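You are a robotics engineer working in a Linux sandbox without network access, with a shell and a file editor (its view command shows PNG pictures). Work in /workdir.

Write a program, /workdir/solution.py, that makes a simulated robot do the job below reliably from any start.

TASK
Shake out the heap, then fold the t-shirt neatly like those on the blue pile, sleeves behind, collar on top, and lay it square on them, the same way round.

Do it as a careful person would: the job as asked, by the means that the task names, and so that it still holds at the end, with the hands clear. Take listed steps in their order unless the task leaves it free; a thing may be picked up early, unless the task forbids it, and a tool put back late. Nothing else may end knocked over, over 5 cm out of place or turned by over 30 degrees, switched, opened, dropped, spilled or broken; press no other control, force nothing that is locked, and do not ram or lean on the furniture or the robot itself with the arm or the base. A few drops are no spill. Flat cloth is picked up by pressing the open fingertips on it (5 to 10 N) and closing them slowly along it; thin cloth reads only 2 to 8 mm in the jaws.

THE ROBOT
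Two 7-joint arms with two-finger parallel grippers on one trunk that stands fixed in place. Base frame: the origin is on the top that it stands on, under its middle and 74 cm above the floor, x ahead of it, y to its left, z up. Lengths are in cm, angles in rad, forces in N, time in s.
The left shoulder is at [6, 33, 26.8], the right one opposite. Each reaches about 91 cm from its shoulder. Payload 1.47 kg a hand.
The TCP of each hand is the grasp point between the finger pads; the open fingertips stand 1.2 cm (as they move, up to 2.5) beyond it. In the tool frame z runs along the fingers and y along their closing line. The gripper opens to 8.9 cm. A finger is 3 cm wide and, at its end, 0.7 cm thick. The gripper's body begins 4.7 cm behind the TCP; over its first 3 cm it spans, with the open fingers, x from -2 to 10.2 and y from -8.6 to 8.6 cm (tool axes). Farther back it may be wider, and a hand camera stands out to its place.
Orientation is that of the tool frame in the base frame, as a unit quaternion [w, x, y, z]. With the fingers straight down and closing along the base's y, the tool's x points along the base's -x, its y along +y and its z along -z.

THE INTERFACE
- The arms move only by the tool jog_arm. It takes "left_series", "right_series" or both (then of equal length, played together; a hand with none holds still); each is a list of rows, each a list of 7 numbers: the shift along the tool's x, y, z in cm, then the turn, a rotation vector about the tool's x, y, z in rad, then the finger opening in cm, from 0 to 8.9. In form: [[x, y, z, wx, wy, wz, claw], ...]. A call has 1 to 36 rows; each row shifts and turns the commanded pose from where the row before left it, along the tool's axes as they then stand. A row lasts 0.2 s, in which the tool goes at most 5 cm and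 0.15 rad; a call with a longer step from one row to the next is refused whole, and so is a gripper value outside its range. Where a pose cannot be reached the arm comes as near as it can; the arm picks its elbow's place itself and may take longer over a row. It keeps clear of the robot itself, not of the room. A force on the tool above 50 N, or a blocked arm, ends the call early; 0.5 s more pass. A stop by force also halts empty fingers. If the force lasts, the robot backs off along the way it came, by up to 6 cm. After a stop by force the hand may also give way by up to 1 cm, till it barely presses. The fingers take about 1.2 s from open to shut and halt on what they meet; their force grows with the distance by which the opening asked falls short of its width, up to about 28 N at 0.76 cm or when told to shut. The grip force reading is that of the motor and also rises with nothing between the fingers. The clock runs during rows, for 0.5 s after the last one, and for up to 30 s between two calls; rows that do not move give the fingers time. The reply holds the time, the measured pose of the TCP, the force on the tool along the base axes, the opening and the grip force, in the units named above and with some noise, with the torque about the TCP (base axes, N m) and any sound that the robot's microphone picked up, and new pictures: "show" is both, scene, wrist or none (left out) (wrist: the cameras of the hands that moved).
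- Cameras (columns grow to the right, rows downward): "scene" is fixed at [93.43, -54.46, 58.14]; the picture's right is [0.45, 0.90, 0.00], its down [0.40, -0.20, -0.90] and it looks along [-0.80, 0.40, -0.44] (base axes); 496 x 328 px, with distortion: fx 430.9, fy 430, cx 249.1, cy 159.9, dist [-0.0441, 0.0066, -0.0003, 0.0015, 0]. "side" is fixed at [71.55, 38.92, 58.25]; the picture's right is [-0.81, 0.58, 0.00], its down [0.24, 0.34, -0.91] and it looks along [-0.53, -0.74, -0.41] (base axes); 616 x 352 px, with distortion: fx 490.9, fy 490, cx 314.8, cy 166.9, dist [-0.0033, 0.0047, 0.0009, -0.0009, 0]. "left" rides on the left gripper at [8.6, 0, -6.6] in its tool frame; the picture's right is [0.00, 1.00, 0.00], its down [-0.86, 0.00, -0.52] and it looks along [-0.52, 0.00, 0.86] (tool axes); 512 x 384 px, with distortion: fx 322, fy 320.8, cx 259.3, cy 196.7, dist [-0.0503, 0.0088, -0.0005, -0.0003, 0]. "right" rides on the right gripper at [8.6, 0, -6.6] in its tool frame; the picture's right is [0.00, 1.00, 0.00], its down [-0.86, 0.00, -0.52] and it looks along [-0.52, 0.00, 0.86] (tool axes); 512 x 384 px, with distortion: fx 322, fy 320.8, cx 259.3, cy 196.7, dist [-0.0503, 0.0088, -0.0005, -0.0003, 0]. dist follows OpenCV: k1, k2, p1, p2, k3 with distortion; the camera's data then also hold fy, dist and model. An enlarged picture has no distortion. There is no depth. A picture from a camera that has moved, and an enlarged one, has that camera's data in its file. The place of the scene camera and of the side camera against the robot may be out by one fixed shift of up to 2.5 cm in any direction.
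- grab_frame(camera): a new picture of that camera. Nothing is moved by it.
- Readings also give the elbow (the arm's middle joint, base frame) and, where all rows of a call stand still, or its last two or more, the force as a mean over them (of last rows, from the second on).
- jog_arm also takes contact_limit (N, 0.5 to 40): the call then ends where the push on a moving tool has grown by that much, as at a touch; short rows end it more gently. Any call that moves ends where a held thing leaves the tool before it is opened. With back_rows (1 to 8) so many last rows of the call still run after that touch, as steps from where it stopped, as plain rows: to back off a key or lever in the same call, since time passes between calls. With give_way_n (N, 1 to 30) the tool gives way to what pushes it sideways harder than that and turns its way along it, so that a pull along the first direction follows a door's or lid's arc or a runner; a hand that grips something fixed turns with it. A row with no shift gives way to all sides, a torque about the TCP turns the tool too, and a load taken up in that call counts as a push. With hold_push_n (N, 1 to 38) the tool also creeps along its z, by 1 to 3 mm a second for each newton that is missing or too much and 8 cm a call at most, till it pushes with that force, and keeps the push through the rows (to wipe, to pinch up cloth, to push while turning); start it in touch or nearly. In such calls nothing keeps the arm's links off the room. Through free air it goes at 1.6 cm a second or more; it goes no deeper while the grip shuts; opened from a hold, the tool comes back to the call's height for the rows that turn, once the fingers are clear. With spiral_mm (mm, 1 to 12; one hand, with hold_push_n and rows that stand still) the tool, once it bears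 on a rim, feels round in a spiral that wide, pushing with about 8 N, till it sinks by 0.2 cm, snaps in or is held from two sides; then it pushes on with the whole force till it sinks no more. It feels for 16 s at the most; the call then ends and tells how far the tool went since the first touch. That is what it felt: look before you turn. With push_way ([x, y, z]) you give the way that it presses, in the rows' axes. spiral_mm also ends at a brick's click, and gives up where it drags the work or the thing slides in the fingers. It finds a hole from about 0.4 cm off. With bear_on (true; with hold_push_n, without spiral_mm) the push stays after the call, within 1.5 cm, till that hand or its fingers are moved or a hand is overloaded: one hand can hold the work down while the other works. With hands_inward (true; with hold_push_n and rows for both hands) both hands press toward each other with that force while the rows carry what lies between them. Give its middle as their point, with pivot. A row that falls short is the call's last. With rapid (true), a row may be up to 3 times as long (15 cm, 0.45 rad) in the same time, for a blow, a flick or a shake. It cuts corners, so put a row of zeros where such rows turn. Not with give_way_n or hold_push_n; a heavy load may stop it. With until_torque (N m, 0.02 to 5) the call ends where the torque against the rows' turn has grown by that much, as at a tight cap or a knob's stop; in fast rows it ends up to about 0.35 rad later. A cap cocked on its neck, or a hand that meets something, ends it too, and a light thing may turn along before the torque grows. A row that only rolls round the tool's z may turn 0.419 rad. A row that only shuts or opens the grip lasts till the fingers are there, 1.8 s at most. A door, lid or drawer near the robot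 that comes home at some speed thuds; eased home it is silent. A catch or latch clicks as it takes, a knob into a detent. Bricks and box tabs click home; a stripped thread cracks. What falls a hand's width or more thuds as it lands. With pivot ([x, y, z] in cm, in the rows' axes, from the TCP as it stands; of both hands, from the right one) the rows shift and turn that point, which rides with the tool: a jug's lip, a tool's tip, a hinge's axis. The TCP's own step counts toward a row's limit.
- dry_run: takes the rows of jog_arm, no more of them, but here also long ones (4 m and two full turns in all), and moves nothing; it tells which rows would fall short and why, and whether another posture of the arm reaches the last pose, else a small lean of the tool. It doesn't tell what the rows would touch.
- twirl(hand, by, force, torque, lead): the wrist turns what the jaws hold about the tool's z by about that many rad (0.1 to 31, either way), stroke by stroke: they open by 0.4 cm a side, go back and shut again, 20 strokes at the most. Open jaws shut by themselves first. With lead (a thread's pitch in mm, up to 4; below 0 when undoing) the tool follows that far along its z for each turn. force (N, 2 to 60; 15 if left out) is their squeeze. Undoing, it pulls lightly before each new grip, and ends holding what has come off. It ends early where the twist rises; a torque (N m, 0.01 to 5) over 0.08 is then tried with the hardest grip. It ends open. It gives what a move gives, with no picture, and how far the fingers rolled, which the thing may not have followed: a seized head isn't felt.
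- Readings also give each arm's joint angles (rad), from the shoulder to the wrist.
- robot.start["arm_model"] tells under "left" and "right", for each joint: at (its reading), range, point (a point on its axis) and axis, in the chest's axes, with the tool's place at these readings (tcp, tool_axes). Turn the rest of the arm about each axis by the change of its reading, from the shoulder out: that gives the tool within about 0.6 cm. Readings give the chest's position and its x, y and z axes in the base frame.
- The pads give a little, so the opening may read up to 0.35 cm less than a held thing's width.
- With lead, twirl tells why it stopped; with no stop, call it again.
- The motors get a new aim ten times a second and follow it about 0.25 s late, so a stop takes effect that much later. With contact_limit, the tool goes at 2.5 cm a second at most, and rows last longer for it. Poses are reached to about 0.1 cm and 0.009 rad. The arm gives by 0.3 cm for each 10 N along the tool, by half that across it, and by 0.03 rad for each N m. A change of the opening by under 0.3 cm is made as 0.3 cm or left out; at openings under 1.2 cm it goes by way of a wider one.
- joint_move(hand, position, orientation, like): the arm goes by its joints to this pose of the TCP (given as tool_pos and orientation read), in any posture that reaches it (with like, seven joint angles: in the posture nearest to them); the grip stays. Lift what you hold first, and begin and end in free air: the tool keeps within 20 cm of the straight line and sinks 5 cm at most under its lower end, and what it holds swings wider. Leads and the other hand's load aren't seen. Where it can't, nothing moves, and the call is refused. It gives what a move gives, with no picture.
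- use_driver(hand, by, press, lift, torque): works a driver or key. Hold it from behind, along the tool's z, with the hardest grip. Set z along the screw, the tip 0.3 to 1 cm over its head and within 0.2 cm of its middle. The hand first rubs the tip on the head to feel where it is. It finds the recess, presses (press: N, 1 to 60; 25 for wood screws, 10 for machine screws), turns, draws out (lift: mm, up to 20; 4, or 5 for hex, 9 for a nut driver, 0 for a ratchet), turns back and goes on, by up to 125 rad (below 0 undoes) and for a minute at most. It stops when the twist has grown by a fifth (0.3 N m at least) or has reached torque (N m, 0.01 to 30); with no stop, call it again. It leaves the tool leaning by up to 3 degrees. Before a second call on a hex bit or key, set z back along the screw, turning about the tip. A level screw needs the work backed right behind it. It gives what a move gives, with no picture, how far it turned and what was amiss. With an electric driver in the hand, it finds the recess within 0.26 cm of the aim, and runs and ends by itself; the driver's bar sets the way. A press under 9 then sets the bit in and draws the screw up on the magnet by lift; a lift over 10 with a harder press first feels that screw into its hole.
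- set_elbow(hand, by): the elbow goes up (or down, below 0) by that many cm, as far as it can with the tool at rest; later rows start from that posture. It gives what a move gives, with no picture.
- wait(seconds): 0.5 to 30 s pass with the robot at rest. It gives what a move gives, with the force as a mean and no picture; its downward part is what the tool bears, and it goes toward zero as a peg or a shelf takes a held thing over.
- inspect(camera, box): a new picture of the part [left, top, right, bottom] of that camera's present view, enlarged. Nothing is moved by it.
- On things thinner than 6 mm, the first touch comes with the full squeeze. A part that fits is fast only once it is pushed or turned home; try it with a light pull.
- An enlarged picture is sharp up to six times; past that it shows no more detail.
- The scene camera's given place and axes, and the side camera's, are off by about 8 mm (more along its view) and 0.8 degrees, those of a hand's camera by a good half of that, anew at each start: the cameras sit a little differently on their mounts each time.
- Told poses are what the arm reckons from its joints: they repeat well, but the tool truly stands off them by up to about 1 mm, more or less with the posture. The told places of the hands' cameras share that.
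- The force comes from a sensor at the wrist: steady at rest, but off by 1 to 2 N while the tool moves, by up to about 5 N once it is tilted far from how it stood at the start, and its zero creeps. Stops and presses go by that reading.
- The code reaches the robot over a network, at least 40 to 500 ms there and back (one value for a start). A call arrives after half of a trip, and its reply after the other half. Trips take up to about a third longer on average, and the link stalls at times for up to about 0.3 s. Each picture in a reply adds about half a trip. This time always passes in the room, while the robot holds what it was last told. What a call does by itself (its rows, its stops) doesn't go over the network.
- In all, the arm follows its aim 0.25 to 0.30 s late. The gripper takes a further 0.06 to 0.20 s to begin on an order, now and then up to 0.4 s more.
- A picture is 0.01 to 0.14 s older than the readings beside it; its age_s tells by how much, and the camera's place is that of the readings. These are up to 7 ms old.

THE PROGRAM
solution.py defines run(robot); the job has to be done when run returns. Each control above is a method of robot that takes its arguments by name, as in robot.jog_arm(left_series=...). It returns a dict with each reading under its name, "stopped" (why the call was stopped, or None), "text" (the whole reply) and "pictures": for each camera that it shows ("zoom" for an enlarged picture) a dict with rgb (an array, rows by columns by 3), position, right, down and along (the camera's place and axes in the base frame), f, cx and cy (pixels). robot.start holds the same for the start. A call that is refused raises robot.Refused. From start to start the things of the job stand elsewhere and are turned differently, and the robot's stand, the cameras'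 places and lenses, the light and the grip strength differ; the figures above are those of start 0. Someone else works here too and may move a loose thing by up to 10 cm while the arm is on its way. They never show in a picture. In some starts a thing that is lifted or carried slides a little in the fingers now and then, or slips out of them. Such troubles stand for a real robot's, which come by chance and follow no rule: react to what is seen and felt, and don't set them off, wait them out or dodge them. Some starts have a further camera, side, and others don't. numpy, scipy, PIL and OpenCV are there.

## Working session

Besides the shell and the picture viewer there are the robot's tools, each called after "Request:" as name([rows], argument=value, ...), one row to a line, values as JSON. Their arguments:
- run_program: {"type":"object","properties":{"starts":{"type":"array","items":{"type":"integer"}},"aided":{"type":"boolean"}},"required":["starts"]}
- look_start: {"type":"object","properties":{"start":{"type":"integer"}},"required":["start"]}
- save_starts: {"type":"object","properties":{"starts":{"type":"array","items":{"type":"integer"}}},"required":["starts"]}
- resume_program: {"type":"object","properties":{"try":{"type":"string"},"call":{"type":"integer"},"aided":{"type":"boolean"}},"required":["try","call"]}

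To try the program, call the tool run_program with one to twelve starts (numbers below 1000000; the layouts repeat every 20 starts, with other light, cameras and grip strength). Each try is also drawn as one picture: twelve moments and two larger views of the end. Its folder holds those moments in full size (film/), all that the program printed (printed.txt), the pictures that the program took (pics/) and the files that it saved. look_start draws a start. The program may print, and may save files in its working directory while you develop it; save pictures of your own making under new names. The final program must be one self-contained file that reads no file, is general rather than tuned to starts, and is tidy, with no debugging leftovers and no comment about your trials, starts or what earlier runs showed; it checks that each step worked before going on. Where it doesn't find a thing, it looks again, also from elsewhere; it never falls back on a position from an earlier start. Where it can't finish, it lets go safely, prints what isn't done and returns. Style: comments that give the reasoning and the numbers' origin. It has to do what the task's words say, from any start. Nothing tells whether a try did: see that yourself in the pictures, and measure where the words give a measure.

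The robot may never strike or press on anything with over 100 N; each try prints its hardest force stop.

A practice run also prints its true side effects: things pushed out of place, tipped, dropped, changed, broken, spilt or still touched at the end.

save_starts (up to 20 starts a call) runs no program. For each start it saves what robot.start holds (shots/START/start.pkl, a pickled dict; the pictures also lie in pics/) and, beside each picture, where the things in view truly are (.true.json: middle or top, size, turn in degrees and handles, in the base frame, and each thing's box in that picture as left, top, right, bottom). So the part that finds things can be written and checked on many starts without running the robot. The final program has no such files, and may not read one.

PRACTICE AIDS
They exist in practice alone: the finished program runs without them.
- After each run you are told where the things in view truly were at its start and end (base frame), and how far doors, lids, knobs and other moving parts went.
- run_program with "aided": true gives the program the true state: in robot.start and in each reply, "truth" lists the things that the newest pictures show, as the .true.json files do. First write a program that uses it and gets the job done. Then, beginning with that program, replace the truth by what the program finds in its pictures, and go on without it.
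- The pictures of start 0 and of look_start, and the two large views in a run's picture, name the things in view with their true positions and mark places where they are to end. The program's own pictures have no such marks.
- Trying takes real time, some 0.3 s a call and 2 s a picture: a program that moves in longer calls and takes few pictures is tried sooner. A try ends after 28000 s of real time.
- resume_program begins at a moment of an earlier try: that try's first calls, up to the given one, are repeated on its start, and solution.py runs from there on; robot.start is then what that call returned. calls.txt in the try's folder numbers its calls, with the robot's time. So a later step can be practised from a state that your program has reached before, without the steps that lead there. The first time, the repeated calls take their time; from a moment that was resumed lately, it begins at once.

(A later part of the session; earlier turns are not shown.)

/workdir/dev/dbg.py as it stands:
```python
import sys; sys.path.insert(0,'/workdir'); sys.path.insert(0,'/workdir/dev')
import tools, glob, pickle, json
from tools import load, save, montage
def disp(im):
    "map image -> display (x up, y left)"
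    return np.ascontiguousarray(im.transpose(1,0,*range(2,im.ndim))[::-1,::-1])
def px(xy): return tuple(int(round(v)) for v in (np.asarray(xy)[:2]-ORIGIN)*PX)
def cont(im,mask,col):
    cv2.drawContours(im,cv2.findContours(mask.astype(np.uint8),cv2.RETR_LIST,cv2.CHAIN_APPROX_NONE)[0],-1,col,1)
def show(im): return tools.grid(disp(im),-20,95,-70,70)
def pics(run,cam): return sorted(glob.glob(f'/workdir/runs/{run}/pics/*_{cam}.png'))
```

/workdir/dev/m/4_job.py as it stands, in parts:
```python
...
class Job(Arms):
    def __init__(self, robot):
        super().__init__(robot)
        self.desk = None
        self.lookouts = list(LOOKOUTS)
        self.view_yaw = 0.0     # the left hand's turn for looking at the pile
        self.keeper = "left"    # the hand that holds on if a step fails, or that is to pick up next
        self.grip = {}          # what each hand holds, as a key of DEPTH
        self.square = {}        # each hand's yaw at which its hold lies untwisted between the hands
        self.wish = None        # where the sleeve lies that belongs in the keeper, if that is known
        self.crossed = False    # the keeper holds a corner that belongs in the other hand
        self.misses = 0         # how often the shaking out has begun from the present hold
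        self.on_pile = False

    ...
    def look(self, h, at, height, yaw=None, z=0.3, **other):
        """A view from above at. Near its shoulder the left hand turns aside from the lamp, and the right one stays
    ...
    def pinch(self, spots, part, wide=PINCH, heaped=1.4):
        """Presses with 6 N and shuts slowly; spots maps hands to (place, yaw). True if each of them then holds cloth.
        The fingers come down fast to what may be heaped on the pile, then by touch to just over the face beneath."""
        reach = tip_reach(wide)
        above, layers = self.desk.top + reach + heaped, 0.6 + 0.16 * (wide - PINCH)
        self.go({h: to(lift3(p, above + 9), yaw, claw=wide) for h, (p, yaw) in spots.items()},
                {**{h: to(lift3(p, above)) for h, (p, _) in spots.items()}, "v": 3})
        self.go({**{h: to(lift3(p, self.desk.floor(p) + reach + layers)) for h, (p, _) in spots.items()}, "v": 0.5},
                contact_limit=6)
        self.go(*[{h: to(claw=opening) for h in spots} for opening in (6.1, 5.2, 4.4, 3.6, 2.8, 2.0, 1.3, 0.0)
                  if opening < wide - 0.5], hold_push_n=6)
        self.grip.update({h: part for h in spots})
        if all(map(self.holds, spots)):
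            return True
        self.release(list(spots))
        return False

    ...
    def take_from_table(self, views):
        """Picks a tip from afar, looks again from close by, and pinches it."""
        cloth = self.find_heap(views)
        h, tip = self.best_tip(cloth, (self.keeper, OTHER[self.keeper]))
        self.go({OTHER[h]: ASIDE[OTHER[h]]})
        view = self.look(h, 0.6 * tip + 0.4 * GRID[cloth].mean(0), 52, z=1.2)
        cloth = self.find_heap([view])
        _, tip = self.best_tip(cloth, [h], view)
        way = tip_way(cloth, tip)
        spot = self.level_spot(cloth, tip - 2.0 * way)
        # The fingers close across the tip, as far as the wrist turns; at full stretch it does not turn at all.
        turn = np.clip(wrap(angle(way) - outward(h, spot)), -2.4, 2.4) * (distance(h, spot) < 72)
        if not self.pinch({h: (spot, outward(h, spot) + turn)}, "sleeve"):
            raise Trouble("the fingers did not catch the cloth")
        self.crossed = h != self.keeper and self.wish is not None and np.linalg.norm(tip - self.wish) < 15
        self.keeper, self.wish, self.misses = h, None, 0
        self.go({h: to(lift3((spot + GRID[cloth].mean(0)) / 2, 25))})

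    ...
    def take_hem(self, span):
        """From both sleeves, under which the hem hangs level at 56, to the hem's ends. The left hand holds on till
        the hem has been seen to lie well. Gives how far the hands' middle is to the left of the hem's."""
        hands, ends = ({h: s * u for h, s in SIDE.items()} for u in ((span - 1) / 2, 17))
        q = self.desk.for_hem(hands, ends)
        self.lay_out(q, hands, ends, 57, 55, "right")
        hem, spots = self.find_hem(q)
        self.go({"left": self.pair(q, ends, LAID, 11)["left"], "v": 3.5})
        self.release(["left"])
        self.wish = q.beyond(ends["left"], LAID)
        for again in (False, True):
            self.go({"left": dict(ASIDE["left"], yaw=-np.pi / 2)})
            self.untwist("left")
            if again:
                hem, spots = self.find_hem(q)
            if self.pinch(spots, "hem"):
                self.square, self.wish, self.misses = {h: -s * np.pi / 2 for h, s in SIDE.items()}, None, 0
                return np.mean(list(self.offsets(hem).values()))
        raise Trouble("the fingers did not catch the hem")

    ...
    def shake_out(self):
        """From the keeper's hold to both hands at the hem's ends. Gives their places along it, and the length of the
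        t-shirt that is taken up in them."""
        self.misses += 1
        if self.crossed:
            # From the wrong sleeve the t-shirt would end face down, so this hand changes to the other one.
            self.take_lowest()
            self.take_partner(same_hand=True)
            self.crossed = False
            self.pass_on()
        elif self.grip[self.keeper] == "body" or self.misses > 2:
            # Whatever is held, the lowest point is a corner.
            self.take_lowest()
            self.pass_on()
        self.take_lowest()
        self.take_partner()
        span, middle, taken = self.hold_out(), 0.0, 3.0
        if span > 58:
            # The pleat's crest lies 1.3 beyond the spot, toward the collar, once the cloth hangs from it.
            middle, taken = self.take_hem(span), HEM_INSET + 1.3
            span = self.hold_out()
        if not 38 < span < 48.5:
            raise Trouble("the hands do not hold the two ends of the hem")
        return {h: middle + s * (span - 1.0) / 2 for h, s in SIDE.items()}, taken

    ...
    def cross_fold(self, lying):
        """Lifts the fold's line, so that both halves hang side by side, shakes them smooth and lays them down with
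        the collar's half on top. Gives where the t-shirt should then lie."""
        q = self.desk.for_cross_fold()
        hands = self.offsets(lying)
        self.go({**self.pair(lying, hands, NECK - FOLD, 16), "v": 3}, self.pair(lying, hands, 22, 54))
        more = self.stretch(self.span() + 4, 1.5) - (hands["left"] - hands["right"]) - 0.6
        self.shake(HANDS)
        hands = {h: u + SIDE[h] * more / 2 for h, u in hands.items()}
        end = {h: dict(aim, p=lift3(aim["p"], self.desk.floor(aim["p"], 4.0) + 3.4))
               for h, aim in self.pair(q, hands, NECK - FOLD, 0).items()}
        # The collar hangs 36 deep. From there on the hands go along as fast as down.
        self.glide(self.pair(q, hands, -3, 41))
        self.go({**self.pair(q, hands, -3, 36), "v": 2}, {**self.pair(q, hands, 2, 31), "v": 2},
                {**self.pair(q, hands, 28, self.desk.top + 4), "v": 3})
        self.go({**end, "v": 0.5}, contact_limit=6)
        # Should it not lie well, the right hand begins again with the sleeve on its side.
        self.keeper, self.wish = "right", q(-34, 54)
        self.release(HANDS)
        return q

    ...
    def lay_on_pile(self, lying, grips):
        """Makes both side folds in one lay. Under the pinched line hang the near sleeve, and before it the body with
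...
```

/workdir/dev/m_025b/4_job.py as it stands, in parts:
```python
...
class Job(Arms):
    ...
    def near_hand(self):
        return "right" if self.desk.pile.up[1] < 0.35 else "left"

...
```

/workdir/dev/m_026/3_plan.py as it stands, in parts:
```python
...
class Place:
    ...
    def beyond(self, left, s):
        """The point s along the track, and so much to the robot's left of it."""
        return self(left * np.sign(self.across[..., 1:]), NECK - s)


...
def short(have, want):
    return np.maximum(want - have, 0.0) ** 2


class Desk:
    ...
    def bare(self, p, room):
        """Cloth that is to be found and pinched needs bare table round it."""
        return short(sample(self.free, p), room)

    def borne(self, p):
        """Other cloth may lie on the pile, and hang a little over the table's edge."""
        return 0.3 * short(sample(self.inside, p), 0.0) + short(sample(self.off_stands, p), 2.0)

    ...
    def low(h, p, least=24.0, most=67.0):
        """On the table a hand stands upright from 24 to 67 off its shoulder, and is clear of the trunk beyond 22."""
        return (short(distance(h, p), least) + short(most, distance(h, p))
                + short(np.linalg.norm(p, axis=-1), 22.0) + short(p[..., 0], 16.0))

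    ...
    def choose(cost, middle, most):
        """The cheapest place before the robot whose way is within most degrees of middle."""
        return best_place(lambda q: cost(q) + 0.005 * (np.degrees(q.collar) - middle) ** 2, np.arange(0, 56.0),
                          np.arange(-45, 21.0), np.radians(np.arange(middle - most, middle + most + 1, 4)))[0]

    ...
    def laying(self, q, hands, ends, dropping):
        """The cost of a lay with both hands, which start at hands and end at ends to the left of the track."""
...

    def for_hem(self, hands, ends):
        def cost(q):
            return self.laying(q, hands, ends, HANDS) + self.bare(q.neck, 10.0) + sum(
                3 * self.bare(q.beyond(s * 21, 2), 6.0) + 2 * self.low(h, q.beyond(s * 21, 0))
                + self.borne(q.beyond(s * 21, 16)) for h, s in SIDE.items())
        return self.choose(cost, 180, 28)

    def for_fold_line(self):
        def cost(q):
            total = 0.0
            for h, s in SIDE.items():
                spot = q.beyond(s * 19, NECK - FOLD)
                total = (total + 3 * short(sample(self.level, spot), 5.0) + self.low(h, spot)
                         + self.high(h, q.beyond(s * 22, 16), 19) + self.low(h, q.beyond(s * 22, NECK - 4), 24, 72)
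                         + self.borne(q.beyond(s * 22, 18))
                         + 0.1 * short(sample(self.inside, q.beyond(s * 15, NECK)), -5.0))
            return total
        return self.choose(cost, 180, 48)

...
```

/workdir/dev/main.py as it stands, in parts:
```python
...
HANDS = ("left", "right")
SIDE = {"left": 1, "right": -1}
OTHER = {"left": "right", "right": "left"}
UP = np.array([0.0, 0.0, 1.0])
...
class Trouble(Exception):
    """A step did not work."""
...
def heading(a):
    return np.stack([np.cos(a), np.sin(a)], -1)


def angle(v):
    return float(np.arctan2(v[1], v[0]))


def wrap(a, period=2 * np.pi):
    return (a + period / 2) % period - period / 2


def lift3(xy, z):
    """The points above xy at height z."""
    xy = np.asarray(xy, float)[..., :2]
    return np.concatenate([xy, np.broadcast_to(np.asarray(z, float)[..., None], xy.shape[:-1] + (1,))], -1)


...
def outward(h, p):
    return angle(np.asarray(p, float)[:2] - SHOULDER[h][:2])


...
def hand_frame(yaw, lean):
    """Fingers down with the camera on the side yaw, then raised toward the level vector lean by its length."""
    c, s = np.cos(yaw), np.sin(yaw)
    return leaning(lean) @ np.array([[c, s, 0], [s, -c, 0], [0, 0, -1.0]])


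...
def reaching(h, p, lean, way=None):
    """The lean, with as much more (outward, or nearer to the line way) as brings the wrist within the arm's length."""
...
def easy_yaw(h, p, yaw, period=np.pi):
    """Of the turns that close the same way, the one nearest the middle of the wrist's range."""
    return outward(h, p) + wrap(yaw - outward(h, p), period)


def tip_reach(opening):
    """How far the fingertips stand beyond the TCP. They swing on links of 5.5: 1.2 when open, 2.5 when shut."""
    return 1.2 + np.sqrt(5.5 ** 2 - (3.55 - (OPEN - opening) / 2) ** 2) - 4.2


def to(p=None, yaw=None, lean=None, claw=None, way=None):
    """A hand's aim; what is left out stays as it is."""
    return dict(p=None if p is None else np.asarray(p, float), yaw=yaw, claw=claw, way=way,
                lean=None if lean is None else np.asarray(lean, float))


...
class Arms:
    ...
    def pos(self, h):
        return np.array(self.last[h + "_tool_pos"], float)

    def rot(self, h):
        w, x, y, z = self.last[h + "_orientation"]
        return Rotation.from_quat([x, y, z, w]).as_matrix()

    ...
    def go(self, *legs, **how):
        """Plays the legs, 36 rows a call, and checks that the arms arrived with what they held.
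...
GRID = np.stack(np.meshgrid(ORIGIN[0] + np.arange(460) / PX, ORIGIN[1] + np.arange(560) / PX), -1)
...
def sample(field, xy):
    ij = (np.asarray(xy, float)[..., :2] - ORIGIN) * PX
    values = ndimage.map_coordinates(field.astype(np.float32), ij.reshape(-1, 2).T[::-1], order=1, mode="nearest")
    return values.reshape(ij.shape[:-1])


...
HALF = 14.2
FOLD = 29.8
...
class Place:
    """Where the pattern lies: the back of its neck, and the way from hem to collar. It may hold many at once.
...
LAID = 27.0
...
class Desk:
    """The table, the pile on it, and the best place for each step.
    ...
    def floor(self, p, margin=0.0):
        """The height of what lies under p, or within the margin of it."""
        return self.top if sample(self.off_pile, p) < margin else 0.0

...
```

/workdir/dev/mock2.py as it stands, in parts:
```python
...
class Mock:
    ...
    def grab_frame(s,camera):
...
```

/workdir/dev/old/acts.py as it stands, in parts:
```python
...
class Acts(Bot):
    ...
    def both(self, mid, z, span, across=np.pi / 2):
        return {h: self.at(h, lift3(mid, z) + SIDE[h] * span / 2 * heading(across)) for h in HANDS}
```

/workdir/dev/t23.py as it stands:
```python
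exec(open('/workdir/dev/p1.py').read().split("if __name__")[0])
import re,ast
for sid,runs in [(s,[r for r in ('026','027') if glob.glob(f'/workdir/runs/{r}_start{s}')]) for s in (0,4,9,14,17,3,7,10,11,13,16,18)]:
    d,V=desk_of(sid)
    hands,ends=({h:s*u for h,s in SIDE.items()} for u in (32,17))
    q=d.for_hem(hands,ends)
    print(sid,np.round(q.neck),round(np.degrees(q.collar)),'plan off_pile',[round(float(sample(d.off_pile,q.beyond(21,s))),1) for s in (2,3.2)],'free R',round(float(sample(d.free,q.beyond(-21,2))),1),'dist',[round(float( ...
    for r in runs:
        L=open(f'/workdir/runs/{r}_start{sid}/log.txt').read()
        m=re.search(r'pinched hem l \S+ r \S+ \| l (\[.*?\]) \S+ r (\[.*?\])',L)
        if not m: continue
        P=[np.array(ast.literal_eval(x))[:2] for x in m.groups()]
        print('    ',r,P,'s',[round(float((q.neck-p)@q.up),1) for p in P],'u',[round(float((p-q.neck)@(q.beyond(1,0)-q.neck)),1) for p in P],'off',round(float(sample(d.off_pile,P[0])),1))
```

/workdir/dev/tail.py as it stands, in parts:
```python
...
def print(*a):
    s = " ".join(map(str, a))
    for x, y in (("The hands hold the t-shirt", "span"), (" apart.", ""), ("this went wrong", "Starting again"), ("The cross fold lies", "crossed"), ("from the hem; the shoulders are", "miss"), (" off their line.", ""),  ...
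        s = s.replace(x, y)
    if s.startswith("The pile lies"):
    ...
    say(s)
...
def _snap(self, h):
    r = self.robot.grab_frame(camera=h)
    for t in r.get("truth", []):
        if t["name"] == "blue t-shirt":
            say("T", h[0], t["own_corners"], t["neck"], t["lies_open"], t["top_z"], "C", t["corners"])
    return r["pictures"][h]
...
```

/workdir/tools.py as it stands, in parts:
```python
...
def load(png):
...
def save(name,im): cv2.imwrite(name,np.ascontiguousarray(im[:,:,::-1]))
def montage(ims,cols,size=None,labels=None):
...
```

```bash
cd /workdir/dev; python3 - <<'E'
p='m/3_plan.py'; s=open(p).read()
def rep(a,b):
    global s
    assert s.count(a)==1,a; s=s.replace(a,b)
rep('''    def for_hem(self, hands, ends):
        def cost(q):
            return self.laying(q, hands, ends, HANDS) + self.bare(q.neck, 10.0) + sum(
                3 * self.bare(q.beyond(s * 21, 2), 6.0) + 2 * self.low(h, q.beyond(s * 21, 0))
                + self.borne(q.beyond(s * 21, 16)) for h, s in SIDE.items())
''','''    def for_hem(self, hands, ends):
        """The hem lands about 3 along the track and up to 3 aside, and is pinched 3 farther on."""
        def cost(q):
            return self.laying(q, hands, ends, HANDS) + self.bare(q.neck, 10.0) + sum(
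                3 * self.bare(q.beyond(s * 21, 3), 6.0) + 5 * self.bare(q.beyond(s * 18, 6), 7.5)
                + 2 * self.low(h, q.beyond(s * 21, 3)) + self.borne(q.beyond(s * 21, 16)) for h, s in SIDE.items())
''')
open(p,'w').write(s)
E
./mk tail.py; sed -i "s/q.beyond(21,s))),1) for s in (2,3.2)/q.beyond(u,6))),1) for u in (21,18)/; s/    for r in runs:/    for r in ():/" t23.py; python3 t23.py; ALL=1 python3 mock2.py 17 4 14 0 9 | grep -E "take_hem|^[0-9]" | grep -E "glide|lay_out|^[0-9]"
```

```text
0 [ 25. -14.] 184 plan off_pile [8.1, 7.3] free R 12.2 dist [31, 21] trunk 25
4 [ 24. -14.] 188 plan off_pile [8.5, 8.0] free R 12.5 dist [30, 21] trunk 22
9 [ 25. -16.] 184 plan off_pile [8.6, 7.4] free R 13.1 dist [33, 21] trunk 24
14 [ 26. -18.] 180 plan off_pile [7.9, 7.6] free R 13.1 dist [36, 21] trunk 26
17 [ 24. -14.] 188 plan off_pile [8.2, 7.0] free R 13.1 dist [30, 21] trunk 22
3 [ 28. -14.] 176 plan off_pile [8.2, 11.2] free R 5.7 dist [35, 21] trunk 30
7 [ 29. -13.] 176 plan off_pile [5.9, 9.0] free R 5.7 dist [35, 22] trunk 31
10 [ 29. -12.] 176 plan off_pile [5.7, 8.7] free R 6.4 dist [34, 22] trunk 32
11 [ 28. -14.] 176 plan off_pile [6.7, 9.7] free R 5.9 dist [35, 21] trunk 30
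13 [ 29. -13.] 176 plan off_pile [6.7, 9.7] free R 5.9 dist [35, 22] trunk 31
16 [ 28. -14.] 176 plan off_pile [7.5, 10.5] free R 5.9 dist [35, 21] trunk 30
18 [ 29. -13.] 176 plan off_pile [7.5, 10.5] free R 5.9 dist [35, 22] trunk 31
17
   31 15 attempt/shake_out/take_hem/lay_out/glide/call ik 0.0 0.0 pan 15 gap 47 pole 17 dq 0.12 j7 2.1 [19 18 61] [ 28 -44  61]
   32 23 attempt/shake_out/take_hem/lay_out/call ik 0.0 0.0 pan 115 gap 29 pole 20 dq 0.12 j7 2.0 [46  7 32] [ 53 -26  11]
   33 5 attempt/shake_out/take_hem/lay_out/release/call ik 0 0.0 pan 119 gap 24 pole 31 dq 0.08 j7 1.6 [46  7 32] [ 53 -26  23]
4
   31 15 attempt/shake_out/take_hem/lay_out/glide/call ik 0.0 0.0 pan 15 gap 48 pole 17 dq 0.12 j7 2.0 [19 18 61] [ 28 -44  61]
   32 23 attempt/shake_out/take_hem/lay_out/call ik 0.0 0.0 pan 115 gap 29 pole 19 dq 0.12 j7 1.9 [46  7 32] [ 53 -26  11]
   33 5 attempt/shake_out/take_hem/lay_out/release/call ik 0 0.0 pan 119 gap 24 pole 31 dq 0.08 j7 1.6 [46  7 32] [ 53 -26  23]
14
   31 15 attempt/shake_out/take_hem/lay_out/glide/call ik 0.0 0.0 pan 115 gap 43 pole 18 dq 0.10 j7 2.3 [25 14 61] [ 25 -48  61]
   32 21 attempt/shake_out/take_hem/lay_out/call ik 0.0 0.0 pan 116 gap 29 pole 21 dq 0.11 j7 2.1 [51  0 32] [ 53 -34  11]
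   33 5 attempt/shake_out/take_hem/lay_out/release/call ik 0 0.0 pan 126 gap 24 pole 30 dq 0.08 j7 1.6 [51  0 32] [ 53 -34  23]
0
   31 15 attempt/shake_out/take_hem/lay_out/glide/call ik 0.0 0.0 pan 15 gap 49 pole 20 dq 0.11 j7 2.0 [22 18 61] [ 27 -44  61]
   32 22 attempt/shake_out/take_hem/lay_out/call ik 0.0 0.0 pan 115 gap 29 pole 22 dq 0.11 j7 1.9 [49  6 32] [ 53 -28  11]
   33 5 attempt/shake_out/take_hem/lay_out/release/call ik 0 0.0 pan 121 gap 24 pole 31 dq 0.08 j7 1.5 [49  6 32] [ 53 -28  23]
9
   31 15 attempt/shake_out/take_hem/lay_out/glide/call ik 0.0 0.0 pan 16 gap 44 pole 17 dq 0.10 j7 2.3 [22 15 61] [ 27 -47  61]
   32 21 attempt/shake_out/take_hem/lay_out/call ik 0.0 0.0 pan 116 gap 29 pole 19 dq 0.11 j7 2.1 [49  3 32] [ 53 -31  11]
   33 5 attempt/shake_out/take_hem/lay_out/release/call ik 0 0.0 pan 123 gap 24 pole 30 dq 0.08 j7 1.6 [49  3 32] [ 53 -31  23]
```

```bash
cd /workdir/dev; python3 - <<'E'
p='m/3_plan.py'; s=open(p).read()
a=s.index('    def for_hem('); b=s.index('    def for_fold_line(')
s=s[:a]+'''    def for_hem(self, hands, ends):
        def cost(q):
            # The hem lands up to 3 along the track and 3 aside, and is pinched 3 farther on.
            return (self.laying(q, hands, ends, HANDS) + self.bare(q.neck, 10.0)
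                    + 8 * short(sample(self.off_pile, q.beyond(18, 6)), 7.5)
                    + sum(3 * self.bare(q.beyond(s * 21, 2), 6.0) + 2 * self.low(h, q.beyond(s * 21, 0))
                          + self.borne(q.beyond(s * 21, 16)) for h, s in SIDE.items()))
        return self.choose(cost, 180, 28)

'''+s[b:]
open(p,'w').write(s)
E
./mk tail.py; python3 t23.py;  python3 mock2.py 17 4 14 0 9 7 10
```

```text
0 [ 26. -14.] 188 plan off_pile [8.6, 7.6] free R 10.8 dist [31, 23] trunk 24
4 [ 26. -13.] 192 plan off_pile [8.2, 7.1] free R 11.0 dist [30, 24] trunk 23
9 [ 27. -15.] 188 plan off_pile [8.6, 7.2] free R 14.4 dist [33, 24] trunk 25
14 [ 27. -18.] 184 plan off_pile [8.4, 7.8] free R 15.5 dist [36, 23] trunk 26
17 [ 25. -14.] 192 plan off_pile [8.7, 7.3] free R 11.9 dist [30, 23] trunk 22
3 [ 30. -14.] 180 plan off_pile [7.8, 10.8] free R 5.8 dist [35, 24] trunk 31
7 [ 30. -13.] 180 plan off_pile [5.5, 8.5] free R 5.8 dist [35, 24] trunk 31
10 [ 30. -13.] 180 plan off_pile [6.2, 9.2] free R 5.5 dist [35, 24] trunk 31
11 [ 29. -14.] 180 plan off_pile [6.2, 9.2] free R 6.0 dist [35, 23] trunk 30
13 [ 30. -13.] 180 plan off_pile [6.2, 9.2] free R 6.0 dist [35, 24] trunk 31
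16 [ 30. -14.] 180 plan off_pile [7.0, 10.0] free R 6.0 dist [35, 24] trunk 31
18 [ 30. -13.] 180 plan off_pile [7.0, 10.0] free R 6.0 dist [35, 24] trunk 31
17
   13 26 attempt/shake_out/take_lowest/call ik 0.0 0 pan 24 gap 36 pole 13 dq 0.11 j7 1.2 [61 -7 43] [ 36 -53  42]
Done: the t-shirt lies folded on the pile.
   calls 72 t 225
4
Done: the t-shirt lies folded on the pile.
   calls 72 t 226
14
Done: the t-shirt lies folded on the pile.
   calls 72 t 226
0
Done: the t-shirt lies folded on the pile.
   calls 72 t 226
9
   13 26 attempt/shake_out/take_lowest/call ik 0.0 0 pan 24 gap 36 pole 13 dq 0.11 j7 1.3 [61 -8 43] [ 36 -53  42]
Done: the t-shirt lies folded on the pile.
   calls 72 t 228
7
   68 9 attempt/lay_on_pile/call ik 0.0 0.0 pan 48 gap 14 pole 22 dq 0.22 j7 0.9 [56  9 25] [32 10 25]
Done: the t-shirt lies folded on the pile.
   calls 72 t 225
10
Done: the t-shirt lies folded on the pile.
   calls 72 t 225
```

```bash
cd /workdir/dev; cat > t24.py <<'E'
exec(open('/workdir/dev/sn.py').read().split("if __name__")[0])
ims=[];labs=[]
for r in ('027_start7','027_start18','027_start11','026_start3'):
    f=sorted(glob.glob(f'/workdir/runs/{r}/film/*.png'))[-1]; im=cv2.imread(f)[...,::-1]; ims.append(im); labs.append(r); print(im.shape)
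    ims.append(load(pics(r,'left')[-1])['rgb']); labs.append(r)
save('/workdir/v/o.jpg',montage(ims,2,(560,380),labs))
E
python3 t24.py; for r in 025 026; do for s in ../runs/${r}_start*; do echo $s $(grep " T " $s/log.txt | grep -E "\] 0\.2[6-9] ([0-9]|1[0-2])\.[0-9] " | head -1 | sed -E 's/.*\] (0\.2[6-9] [0-9.]+) .*/\1/'); done; done
```

```text
(400, 640, 3)
(400, 640, 3)
(400, 640, 3)
(400, 640, 3)
../runs/025_start0 0.28 8.8
../runs/025_start14
../runs/025_start15 0.27 8.8
../runs/025_start2 0.27 7.8
../runs/025_start5
../runs/025_start9 0.28 9.5
../runs/026_start10 0.28 7.3
../runs/026_start13 0.28 8.4
../runs/026_start14 0.27 8.0
../runs/026_start16 0.27 8.1
../runs/026_start3 0.27 8.3
../runs/026_start4 0.28 8.7
```

View /workdir/v/o.jpg

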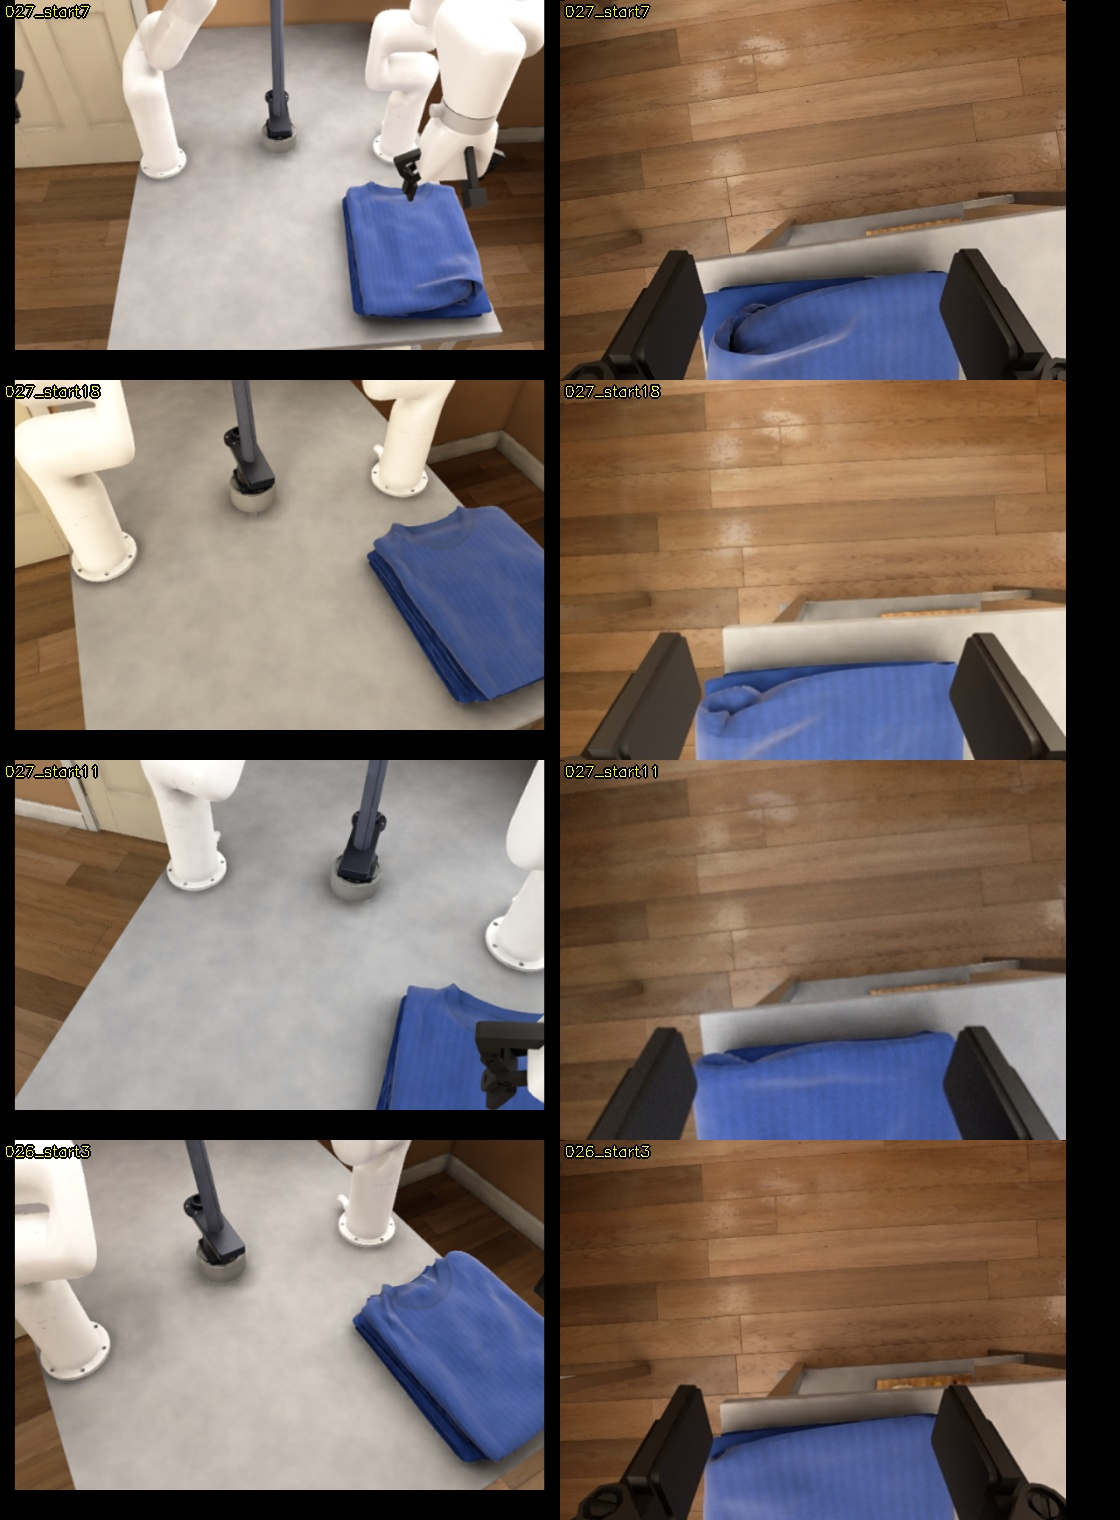

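```bash
cd /workdir/dev; python3 - <<'E'
p='m/4_job.py'; s=open(p).read()
def rep(a,b):
    global s
    assert s.count(a)==1,a; s=s.replace(a,b)
rep('''        self.go({**{h: to(lift3(p, self.desk.floor(p) + reach + layers)) for h, (p, _) in spots.items()}, "v": 0.5},
                contact_limit=6)
        self.go(*[{h: to(claw=opening) for h in spots} for opening in (6.1, 5.2, 4.4, 3.6, 2.8, 2.0, 1.3, 0.0)
                  if opening < wide - 0.5], hold_push_n=6)
''','''        down = {h: lift3(p, self.desk.floor(p) + reach + layers) for h, (p, _) in spots.items()}
        self.go({**{h: to(down[h]) for h in spots}, "v": 0.5}, contact_limit=6)
        # One hand's touch stops both. The other then needs time to creep on down, at 0.3 cm a row.
        rows = int(max(self.pos(h)[2] - down[h][2] for h in spots) / 0.3)
        openings = [wide] * rows + [opening for opening in (6.1, 5.2, 4.4, 3.6, 2.8, 2.0, 1.3, 0.0)
                                    if opening < wide - 0.5]
        self.go(*[{h: to(claw=opening) for h in spots} for opening in openings], hold_push_n=6)
''')
rep('''        self.wish = None        # where the sleeve lies that belongs in the keeper, if that is known
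''','''        self.wish = None        # where a corner lies that belongs in the keeper, if that is known
        self.wished = "sleeve"  # which corner that is
''')
rep('''        if not self.pinch({h: (spot, outward(h, spot) + turn)}, "sleeve"):
            raise Trouble("the fingers did not catch the cloth")
        self.crossed = h != self.keeper and self.wish is not None and np.linalg.norm(tip - self.wish) < 15
''','''        known = self.wish is not None and np.linalg.norm(tip - self.wish) < 15
        if not self.pinch({h: (spot, outward(h, spot) + turn)}, self.wished if known else "sleeve"):
            raise Trouble("the fingers did not catch the cloth")
        self.crossed = known and h != self.keeper and self.wished == "sleeve"
''')
rep('''        self.wish = q.beyond(ends["left"], LAID)
''','''        self.wish, self.wished = spots["left"][0], "hem"
''')
rep('''        self.keeper, self.wish = "right", q(-34, 54)
''','''        self.keeper, self.wish, self.wished = "right", q(-34, 54), "sleeve"
''')
rep('''        if not 38 < span < 48.5:
            raise''','''        elif span > 48.5:
            # The hands hold one side. The corner taken last was the lowest, a sleeve, so the keeper's is the hem's.
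            self.grip[self.keeper] = "hem"
        if not 38 < span < 48.5:
            raise''')
open(p,'w').write(s)
E
grep -n "pinched body r 0.72" ../runs/027_start7/log.txt | cut -c1-150; sed -n '74,80p' ../runs/027_start7/calls.txt;  grep -n "pinched body l 0.66" ../runs/027_start4/log.txt | cut -c1-150; sed -n '74,80p' ../runs/027_start4/calls.txt
cat > t25.py <<'E'

CASES = {7: ((40.3, 26.9), 86.4, 3.84, 30.4, (40.5, 27.1), 87), 4: ((55.0, 5.9), 47.6, 3.95, 28.9, (54.9, 5.8), 48)}
def setup(robot):
    j = Job(robot); case = 7 if j.pos("left")[0] > j.pos("right")[0] else 4
    c, a, top, fold, tc, ta = CASES[case]; a = np.radians(a + 90)
    pile = Place(np.array(c) + 15 * heading(a), a)
    j.desk = Desk(np.ones(GRID.shape[:2], bool), pile, top); near = j.desk.near_hand()
    j.claw = {h: 0.0 for h in HANDS}; j.view_yaw = outward("left", pile(0, 48)) + 1.4
    grips = {near: 55.5, OTHER[near]: fold + 2.2}
    A, B = j.pos(near)[:2], j.pos(OTHER[near])[:2]; col = angle(A - B)
    lying = Place(A + 8.5 * heading(col) + HALF * heading(col - np.pi / 2), col)
    tq = Place(np.array(tc, float), np.radians(ta + 90))
    def report(name, pic=True):
        r = robot.grab_frame(camera="left")
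        for t in r["truth"]:
            if t["name"] == "blue t-shirt":
                C = np.array(t["corners"]); d = C[:, :2] - tq.neck
                print(name, "t %.0f" % r["t"], "top", t["top_z"], "mid", t["centre"][2], "open", t["lies_open"], np.round(np.c_[d @ tq.across, d @ tq.up, C[:, 2]], 1).tolist())
    def views(name):
        j.look("left", pile(0, 48), 52, j.view_yaw); report(name); robot.grab_frame(camera="scene")
    return j, lying, grips, views, report
E
cat > t26.py <<'E'

def run(robot):
    j, lying, grips, views, report = setup(robot); pile, top = j.desk.pile, j.desk.top
    j.lay_on_pile(lying, grips); views("laid")
    for v in (35.5, 48, 58):
        p = pile(11.0, v); yaw = easy_yaw("left", p, pile.collar + np.pi / 2)
        j.go({"left": to(lift3(p, top + 10), yaw, claw=6.0)})
        j.go({"left": to(lift3(p, top + 2.5)), "v": 0.5}, contact_limit=5)
        print("pat", np.round(j.pos("left"), 1), j.last["left_force"])
        j.go({"n": 3, "left": to()}, {"left": to(lift3(p, top + 12)), "v": 2})
    views("patted")
E
./mk t25.py t26.py
```

```text
21:[t 260.4 w 1659] pinched body r 0.72 l 0.60 | l [56, -12, 3] o0.60 r [33, -12, 3] o0.72 q3 0.4 -1.6
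74 247.6 s jog_arm
75 247.8 s grab_frame
76 252.2 s jog_arm
77 254.7 s jog_arm
78 260.4 s jog_arm
79 267.1 s jog_arm
80 274.1 s jog_arm
21:[t 265.0 w 1865] pinched body l 0.66 r 0.77 | l [26, -17, 3] o0.66 r [49, -25, 3] o0.77 q3 -0.3 -0.7
74 251.9 s grab_frame
75 256.1 s jog_arm
76 258.5 s jog_arm
77 265.0 s jog_arm
78 271.8 s jog_arm
79 278.3 s jog_arm
80 281.6 s jog_arm
```

Request:
resume_program(try="027_start7", call=78, aided=true)

```text
start 7: the program crashed; ended at 285 s after 7 calls; force stops 0; side effects: none; picture: runs/029_start7/film.png
truly, at the start (base frame, cm): blue t-shirt middle [39.7, -10.4, 4.4], its own corners (two of the hem, then the upper outer ends) [[49.2, -10.5, 0.5], [38.5, -12.2, 0.2], [48.9, 1.6, 1.2], [46.0, -17.1, 0.1]], the middle of its top edge [29.0, -6.2, 0.4], 12% lying open; folded blue t-shirt middle [40.5, 27.0, 2.9], turned 87.0 degrees; folded blue t-shirt middle [38.8, 27.1, 0.9], turned 84.0 degrees
truly, at the end (base frame, cm): blue t-shirt middle [42.4, 27.1, 5.2], its own corners (two of the hem, then the upper outer ends) [[29.9, 26.4, 5.2], [29.5, 31.8, 4.1], [37.0, 24.0, 4.0], [37.9, 32.6, 5.8]], the middle of its top edge [24.4, 28.9, 4.1], 28% lying open; folded blue t-shirt middle [40.5, 27.1, 2.9], turned 87.0 degrees; folded blue t-shirt middle [38.8, 27.2, 0.9], turned 84.0 degrees
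Traceback (most recent call last):
  File "solution.py", line 1250, in run
    j.lay_on_pile(lying, grips); views("laid")
                                 ~~~~~^^^^^^^^
  File "solution.py", line 1245, in views
    j.look("left", pile(0, 48), 52, j.view_yaw); report(name); robot.grab_frame(camera="scene")
                                                 ~~~~~~^^^^^^
  File "solution.py", line 1243, in report
    print(name, "t %.0f" % r["t"], "top", t["top_z"], "mid", t["centre"][2], "open", t["lies_open"], np.round(np.c_[d @ tq.across, d @ tq.up, C[:, 2]], 1).tolist())
                           ~^^^^^
KeyError: 't'
```

```bash
ls /workdir/runs | tail -2; ls /workdir/runs/029*/pics
```

```text
028_start17
029_start7
114_left.json
114_left.png
115_left.json
115_left.png
```

```bash
cd /workdir/dev; sed -i 's/% r\["t"\]/% j.last["t"]/' t25.py; ./mk t25.py t26.py; cat > rv.py <<'E'
exec(open('/workdir/dev/sn.py').read().split("if __name__")[0])
ims=[];labs=[]
for r in sys.argv[1:]:
    L=pics(r,'left'); S=pics(r,'scene')
    for l,s in zip(L[1::2],S):
        ims+= [load(l)['rgb'][20:380,60:480], cv2.resize(load(s)['rgb'][130:328,265:496],None,fx=2,fy=2,interpolation=cv2.INTER_CUBIC)]; labs+=[r,'']
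save('/workdir/v/o.jpg',montage(ims,4,(380,325),labs))
E
```

```text
(no output)
```

Request:
resume_program(try="027_start7", call=78, aided=true)

```text
start 7: the program ran to its end; ended at 314 s after 21 calls; force stops 0; side effects: none; picture: runs/030_start7/film.png
truly, at the start (base frame, cm): blue t-shirt middle [39.7, -10.4, 4.4], its own corners (two of the hem, then the upper outer ends) [[49.2, -10.5, 0.5], [38.5, -12.2, 0.2], [48.9, 1.6, 1.2], [46.0, -17.1, 0.1]], the middle of its top edge [29.0, -6.2, 0.4], 12% lying open; folded blue t-shirt middle [40.5, 27.0, 2.9], turned 87.0 degrees; folded blue t-shirt middle [38.8, 27.1, 0.9], turned 84.0 degrees
truly, at the end (base frame, cm): blue t-shirt middle [42.2, 27.1, 5.2], its own corners (two of the hem, then the upper outer ends) [[29.8, 26.1, 5.2], [29.5, 31.2, 4.1], [37.0, 23.7, 4.0], [37.9, 32.7, 4.8]], the middle of its top edge [24.3, 29.0, 4.1], 28% lying open; folded blue t-shirt middle [40.5, 27.1, 2.9], turned 87.0 degrees; folded blue t-shirt middle [38.8, 27.2, 0.9], turned 84.0 degrees
laid t 284 top 10.6 mid 5.3 open 0.28 [[10.1, -16.3, 7.2], [14.0, 15.7, 4.8], [-12.4, 16.1, 4.9], [-13.1, -18.3, 5.6]]
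pat [54.5 37.1  7. ] [-0.4, 0.0, 3.2]
pat [42.1 37.8  7. ] [-1.0, 0.1, 3.5]
pat [32.1 38.5  6.9] [-0.4, -0.1, 3.1]
patted t 313 top 10.3 mid 5.2 open 0.28 [[10.5, -15.8, 7.5], [14.2, 15.7, 4.7], [-12.4, 16.1, 4.9], [-12.9, -18.3, 5.8]]
```

```bash
cd /workdir/dev; python3 rv.py 030_start7
```

```text
(no output)
```

View /workdir/v/o.jpg

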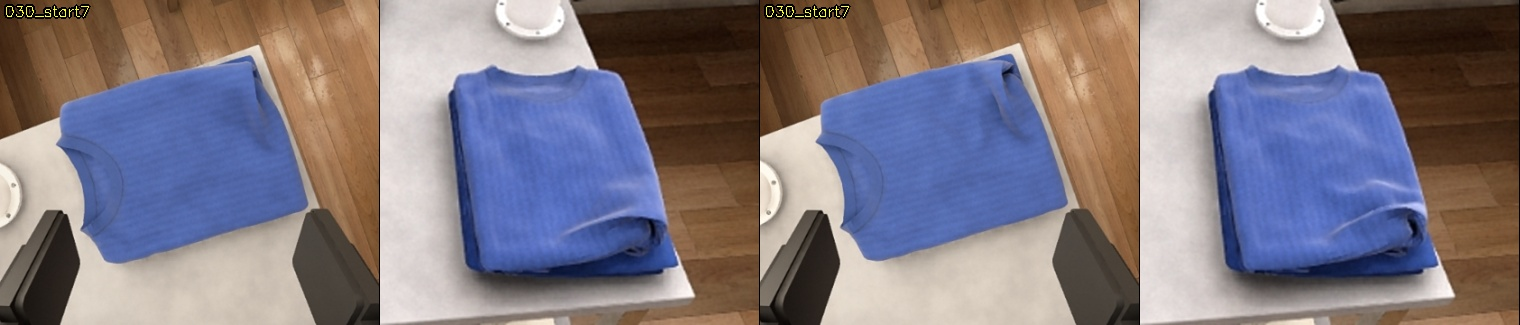

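```bash
cd /workdir/dev; cat > t27.py <<'E'

def run(robot):
    self, lying, grips, views, report = setup(robot)
    near, pile, top = self.desk.near_hand(), self.desk.pile, self.desk.top
    shift = (FOLD + 3.2 - grips[OTHER[near]]) / 2
    def line(q, u, z, leans=(0.0, 0.0), v=4.5, stiff=STIFF, du=0.0, dz=0.0, dv=0.0):
        leg = {"v": v}
        for h, least in zip(HANDS, leans):
            k = h != near
            at = lift3(q(u + k * du, grips[h] + dv + (q is pile) * shift + (0.3 if h == near else -0.3)), z + k * dz)
            yaw, lean = wrap(q.collar - np.pi), reaching(h, at + 2 * UP, least * q.across, q.across)
            fingers = hand_frame(yaw, lean)[:, 2]
            leg[h] = to(at - tip_reach(0.0) * fingers - stiff * (fingers + UP), yaw, lean, way=q.across)
        return leg
    first, far = ((0.0, 0.6), (0.2, 1.2)) if near == "right" else ((0.6, 0.6), (1.3, 1.3))
    self.go(line(lying, -12, 9.5, v=2.5), line(lying, 0, 32, v=3.5), line(lying, 0, 54.5),
            line(pile, U1, top + 49.5, first, 3.5), {"n": 6})
    self.go(*LAY(line, pile, top, first, far),
            line(pile, -4.6, top + 4.4, (0.7, 0.7), 3, 0.0), line(pile, -11.5, top + 0.9, (0.7, 0.7), 2, 0.0))
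    back = {h: self.pos(h) - 6 * self.rot(h)[:, 2] for h in HANDS}
    self.go({h: to(claw=2.5) for h in HANDS}, {**{h: to(back[h], lean=self.lean(h)) for h in HANDS}, "v": 3},
            {h: to(back[h] + 14 * UP, lean=self.lean(h)) for h in HANDS})
    report("laid"); robot.grab_frame(camera="scene")
E
cat > v.py <<'E'
STIFF, U1 = 0.0, -6.3
LAY = lambda line, pile, top, first, far: [line(pile, U1, top + 45.3, first, 2), line(pile, 17.9, top + 25.0, far, 3), {"n": 2}]
E
./mk t25.py t27.py v.py; cat > rv.py <<'E'
exec(open('/workdir/dev/sn.py').read().split("if __name__")[0])
ims=[];labs=[]
for r in sys.argv[1:]:
    s=pics(r,'scene')[-1]
    ims+= [cv2.resize(load(s)['rgb'][130:328,265:496],None,fx=2,fy=2,interpolation=cv2.INTER_CUBIC)]; labs+=[r]
save('/workdir/v/o.jpg',montage(ims,min(3,len(ims)),(440,378),labs))
E
```

```text
(no output)
```

Request:
resume_program(try="027_start7", call=78, aided=true)

```text
start 7: the program ran to its end; ended at 278 s after 5 calls; force stops 0; side effects: none; picture: runs/031_start7/film.png
truly, at the start (base frame, cm): blue t-shirt middle [39.7, -10.4, 4.4], its own corners (two of the hem, then the upper outer ends) [[49.2, -10.5, 0.5], [38.5, -12.2, 0.2], [48.9, 1.6, 1.2], [46.0, -17.1, 0.1]], the middle of its top edge [29.0, -6.2, 0.4], 12% lying open; folded blue t-shirt middle [40.5, 27.0, 2.9], turned 87.0 degrees; folded blue t-shirt middle [38.8, 27.1, 0.9], turned 84.0 degrees
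truly, at the end (base frame, cm): blue t-shirt middle [42.1, 27.0, 5.2], its own corners (two of the hem, then the upper outer ends) [[30.4, 27.5, 4.4], [28.8, 31.8, 4.1], [37.0, 23.8, 4.0], [38.5, 32.8, 5.1]], the middle of its top edge [24.1, 28.6, 4.1], 28% lying open; folded blue t-shirt middle [40.5, 27.1, 2.9], turned 87.0 degrees; folded blue t-shirt middle [38.8, 27.2, 0.9], turned 84.0 degrees
laid t 277 top 10.2 mid 5.2 open 0.28 [[10.4, -15.9, 6.3], [13.8, 16.3, 5.2], [-12.5, 15.8, 4.8], [-13.0, -18.3, 5.7]]
```

```bash
cd /workdir/dev; cat > v.py <<'E'
STIFF, U1 = 2.0, -6.3
LAY = lambda line, pile, top, first, far: [line(pile, U1, top + 45.3, first, 2), line(pile, 18.3, top + 25.2, far, 3), {"n": 2}]
E
./mk t25.py t27.py v.py
```

```text
(no output)
```

Request:
resume_program(try="027_start7", call=78, aided=true)

```text
start 7: the program ran to its end; ended at 277 s after 5 calls; force stops 0; side effects: none; picture: runs/032_start7/film.png
truly, at the start (base frame, cm): blue t-shirt middle [39.7, -10.4, 4.4], its own corners (two of the hem, then the upper outer ends) [[49.2, -10.5, 0.5], [38.5, -12.2, 0.2], [48.9, 1.6, 1.2], [46.0, -17.1, 0.1]], the middle of its top edge [29.0, -6.2, 0.4], 12% lying open; folded blue t-shirt middle [40.5, 27.0, 2.9], turned 87.0 degrees; folded blue t-shirt middle [38.8, 27.1, 0.9], turned 84.0 degrees
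truly, at the end (base frame, cm): blue t-shirt middle [42.5, 26.4, 5.3], its own corners (two of the hem, then the upper outer ends) [[29.9, 26.5, 5.2], [29.5, 29.9, 4.2], [36.8, 22.8, 4.0], [37.4, 33.7, 4.8]], the middle of its top edge [24.6, 28.8, 4.1], 26% lying open; folded blue t-shirt middle [40.5, 27.1, 2.9], turned 87.0 degrees; folded blue t-shirt middle [38.8, 27.2, 0.9], turned 84.0 degrees
laid t 277 top 10.2 mid 5.3 open 0.26 [[10.2, -15.8, 6.6], [12.9, 16.1, 4.9], [-12.2, 15.8, 5.0], [-13.0, -18.5, 5.6]]
```

```bash
cd /workdir/dev; cat > v.py <<'E'
STIFF, U1 = 2.0, -4.9
LAY = lambda line, pile, top, first, far: [line(pile, U1, top + 45.5, first, 2), line(pile, 19.9, top + 25.7, far, 3), {"n": 2}, line(pile, 3.0, top + 21.0, (0.45, 0.9), 3)]
E
./mk t25.py t27.py v.py
```

```text
(no output)
```

Request:
resume_program(try="027_start7", call=78, aided=true)

```text
start 7: the program ran to its end; ended at 278 s after 5 calls; force stops 0; side effects: none; picture: runs/033_start7/film.png
truly, at the start (base frame, cm): blue t-shirt middle [39.7, -10.4, 4.4], its own corners (two of the hem, then the upper outer ends) [[49.2, -10.5, 0.5], [38.5, -12.2, 0.2], [48.9, 1.6, 1.2], [46.0, -17.1, 0.1]], the middle of its top edge [29.0, -6.2, 0.4], 12% lying open; folded blue t-shirt middle [40.5, 27.0, 2.9], turned 87.0 degrees; folded blue t-shirt middle [38.8, 27.1, 0.9], turned 84.0 degrees
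truly, at the end (base frame, cm): blue t-shirt middle [42.6, 26.9, 5.3], its own corners (two of the hem, then the upper outer ends) [[30.2, 25.9, 5.2], [29.8, 32.5, 4.2], [37.3, 23.7, 4.0], [37.7, 31.4, 5.1]], the middle of its top edge [24.6, 28.9, 4.1], 28% lying open; folded blue t-shirt middle [40.5, 27.1, 2.9], turned 87.0 degrees; folded blue t-shirt middle [38.8, 27.2, 0.9], turned 84.0 degrees
laid t 278 top 10.4 mid 5.3 open 0.28 [[11.0, -16.5, 7.7], [14.0, 15.6, 5.0], [-12.0, 15.8, 5.1], [-12.9, -18.5, 5.4]]
```

```bash
cd /workdir/dev; python3 rv.py 031_start7 032_start7 033_start7
```

```text
(no output)
```

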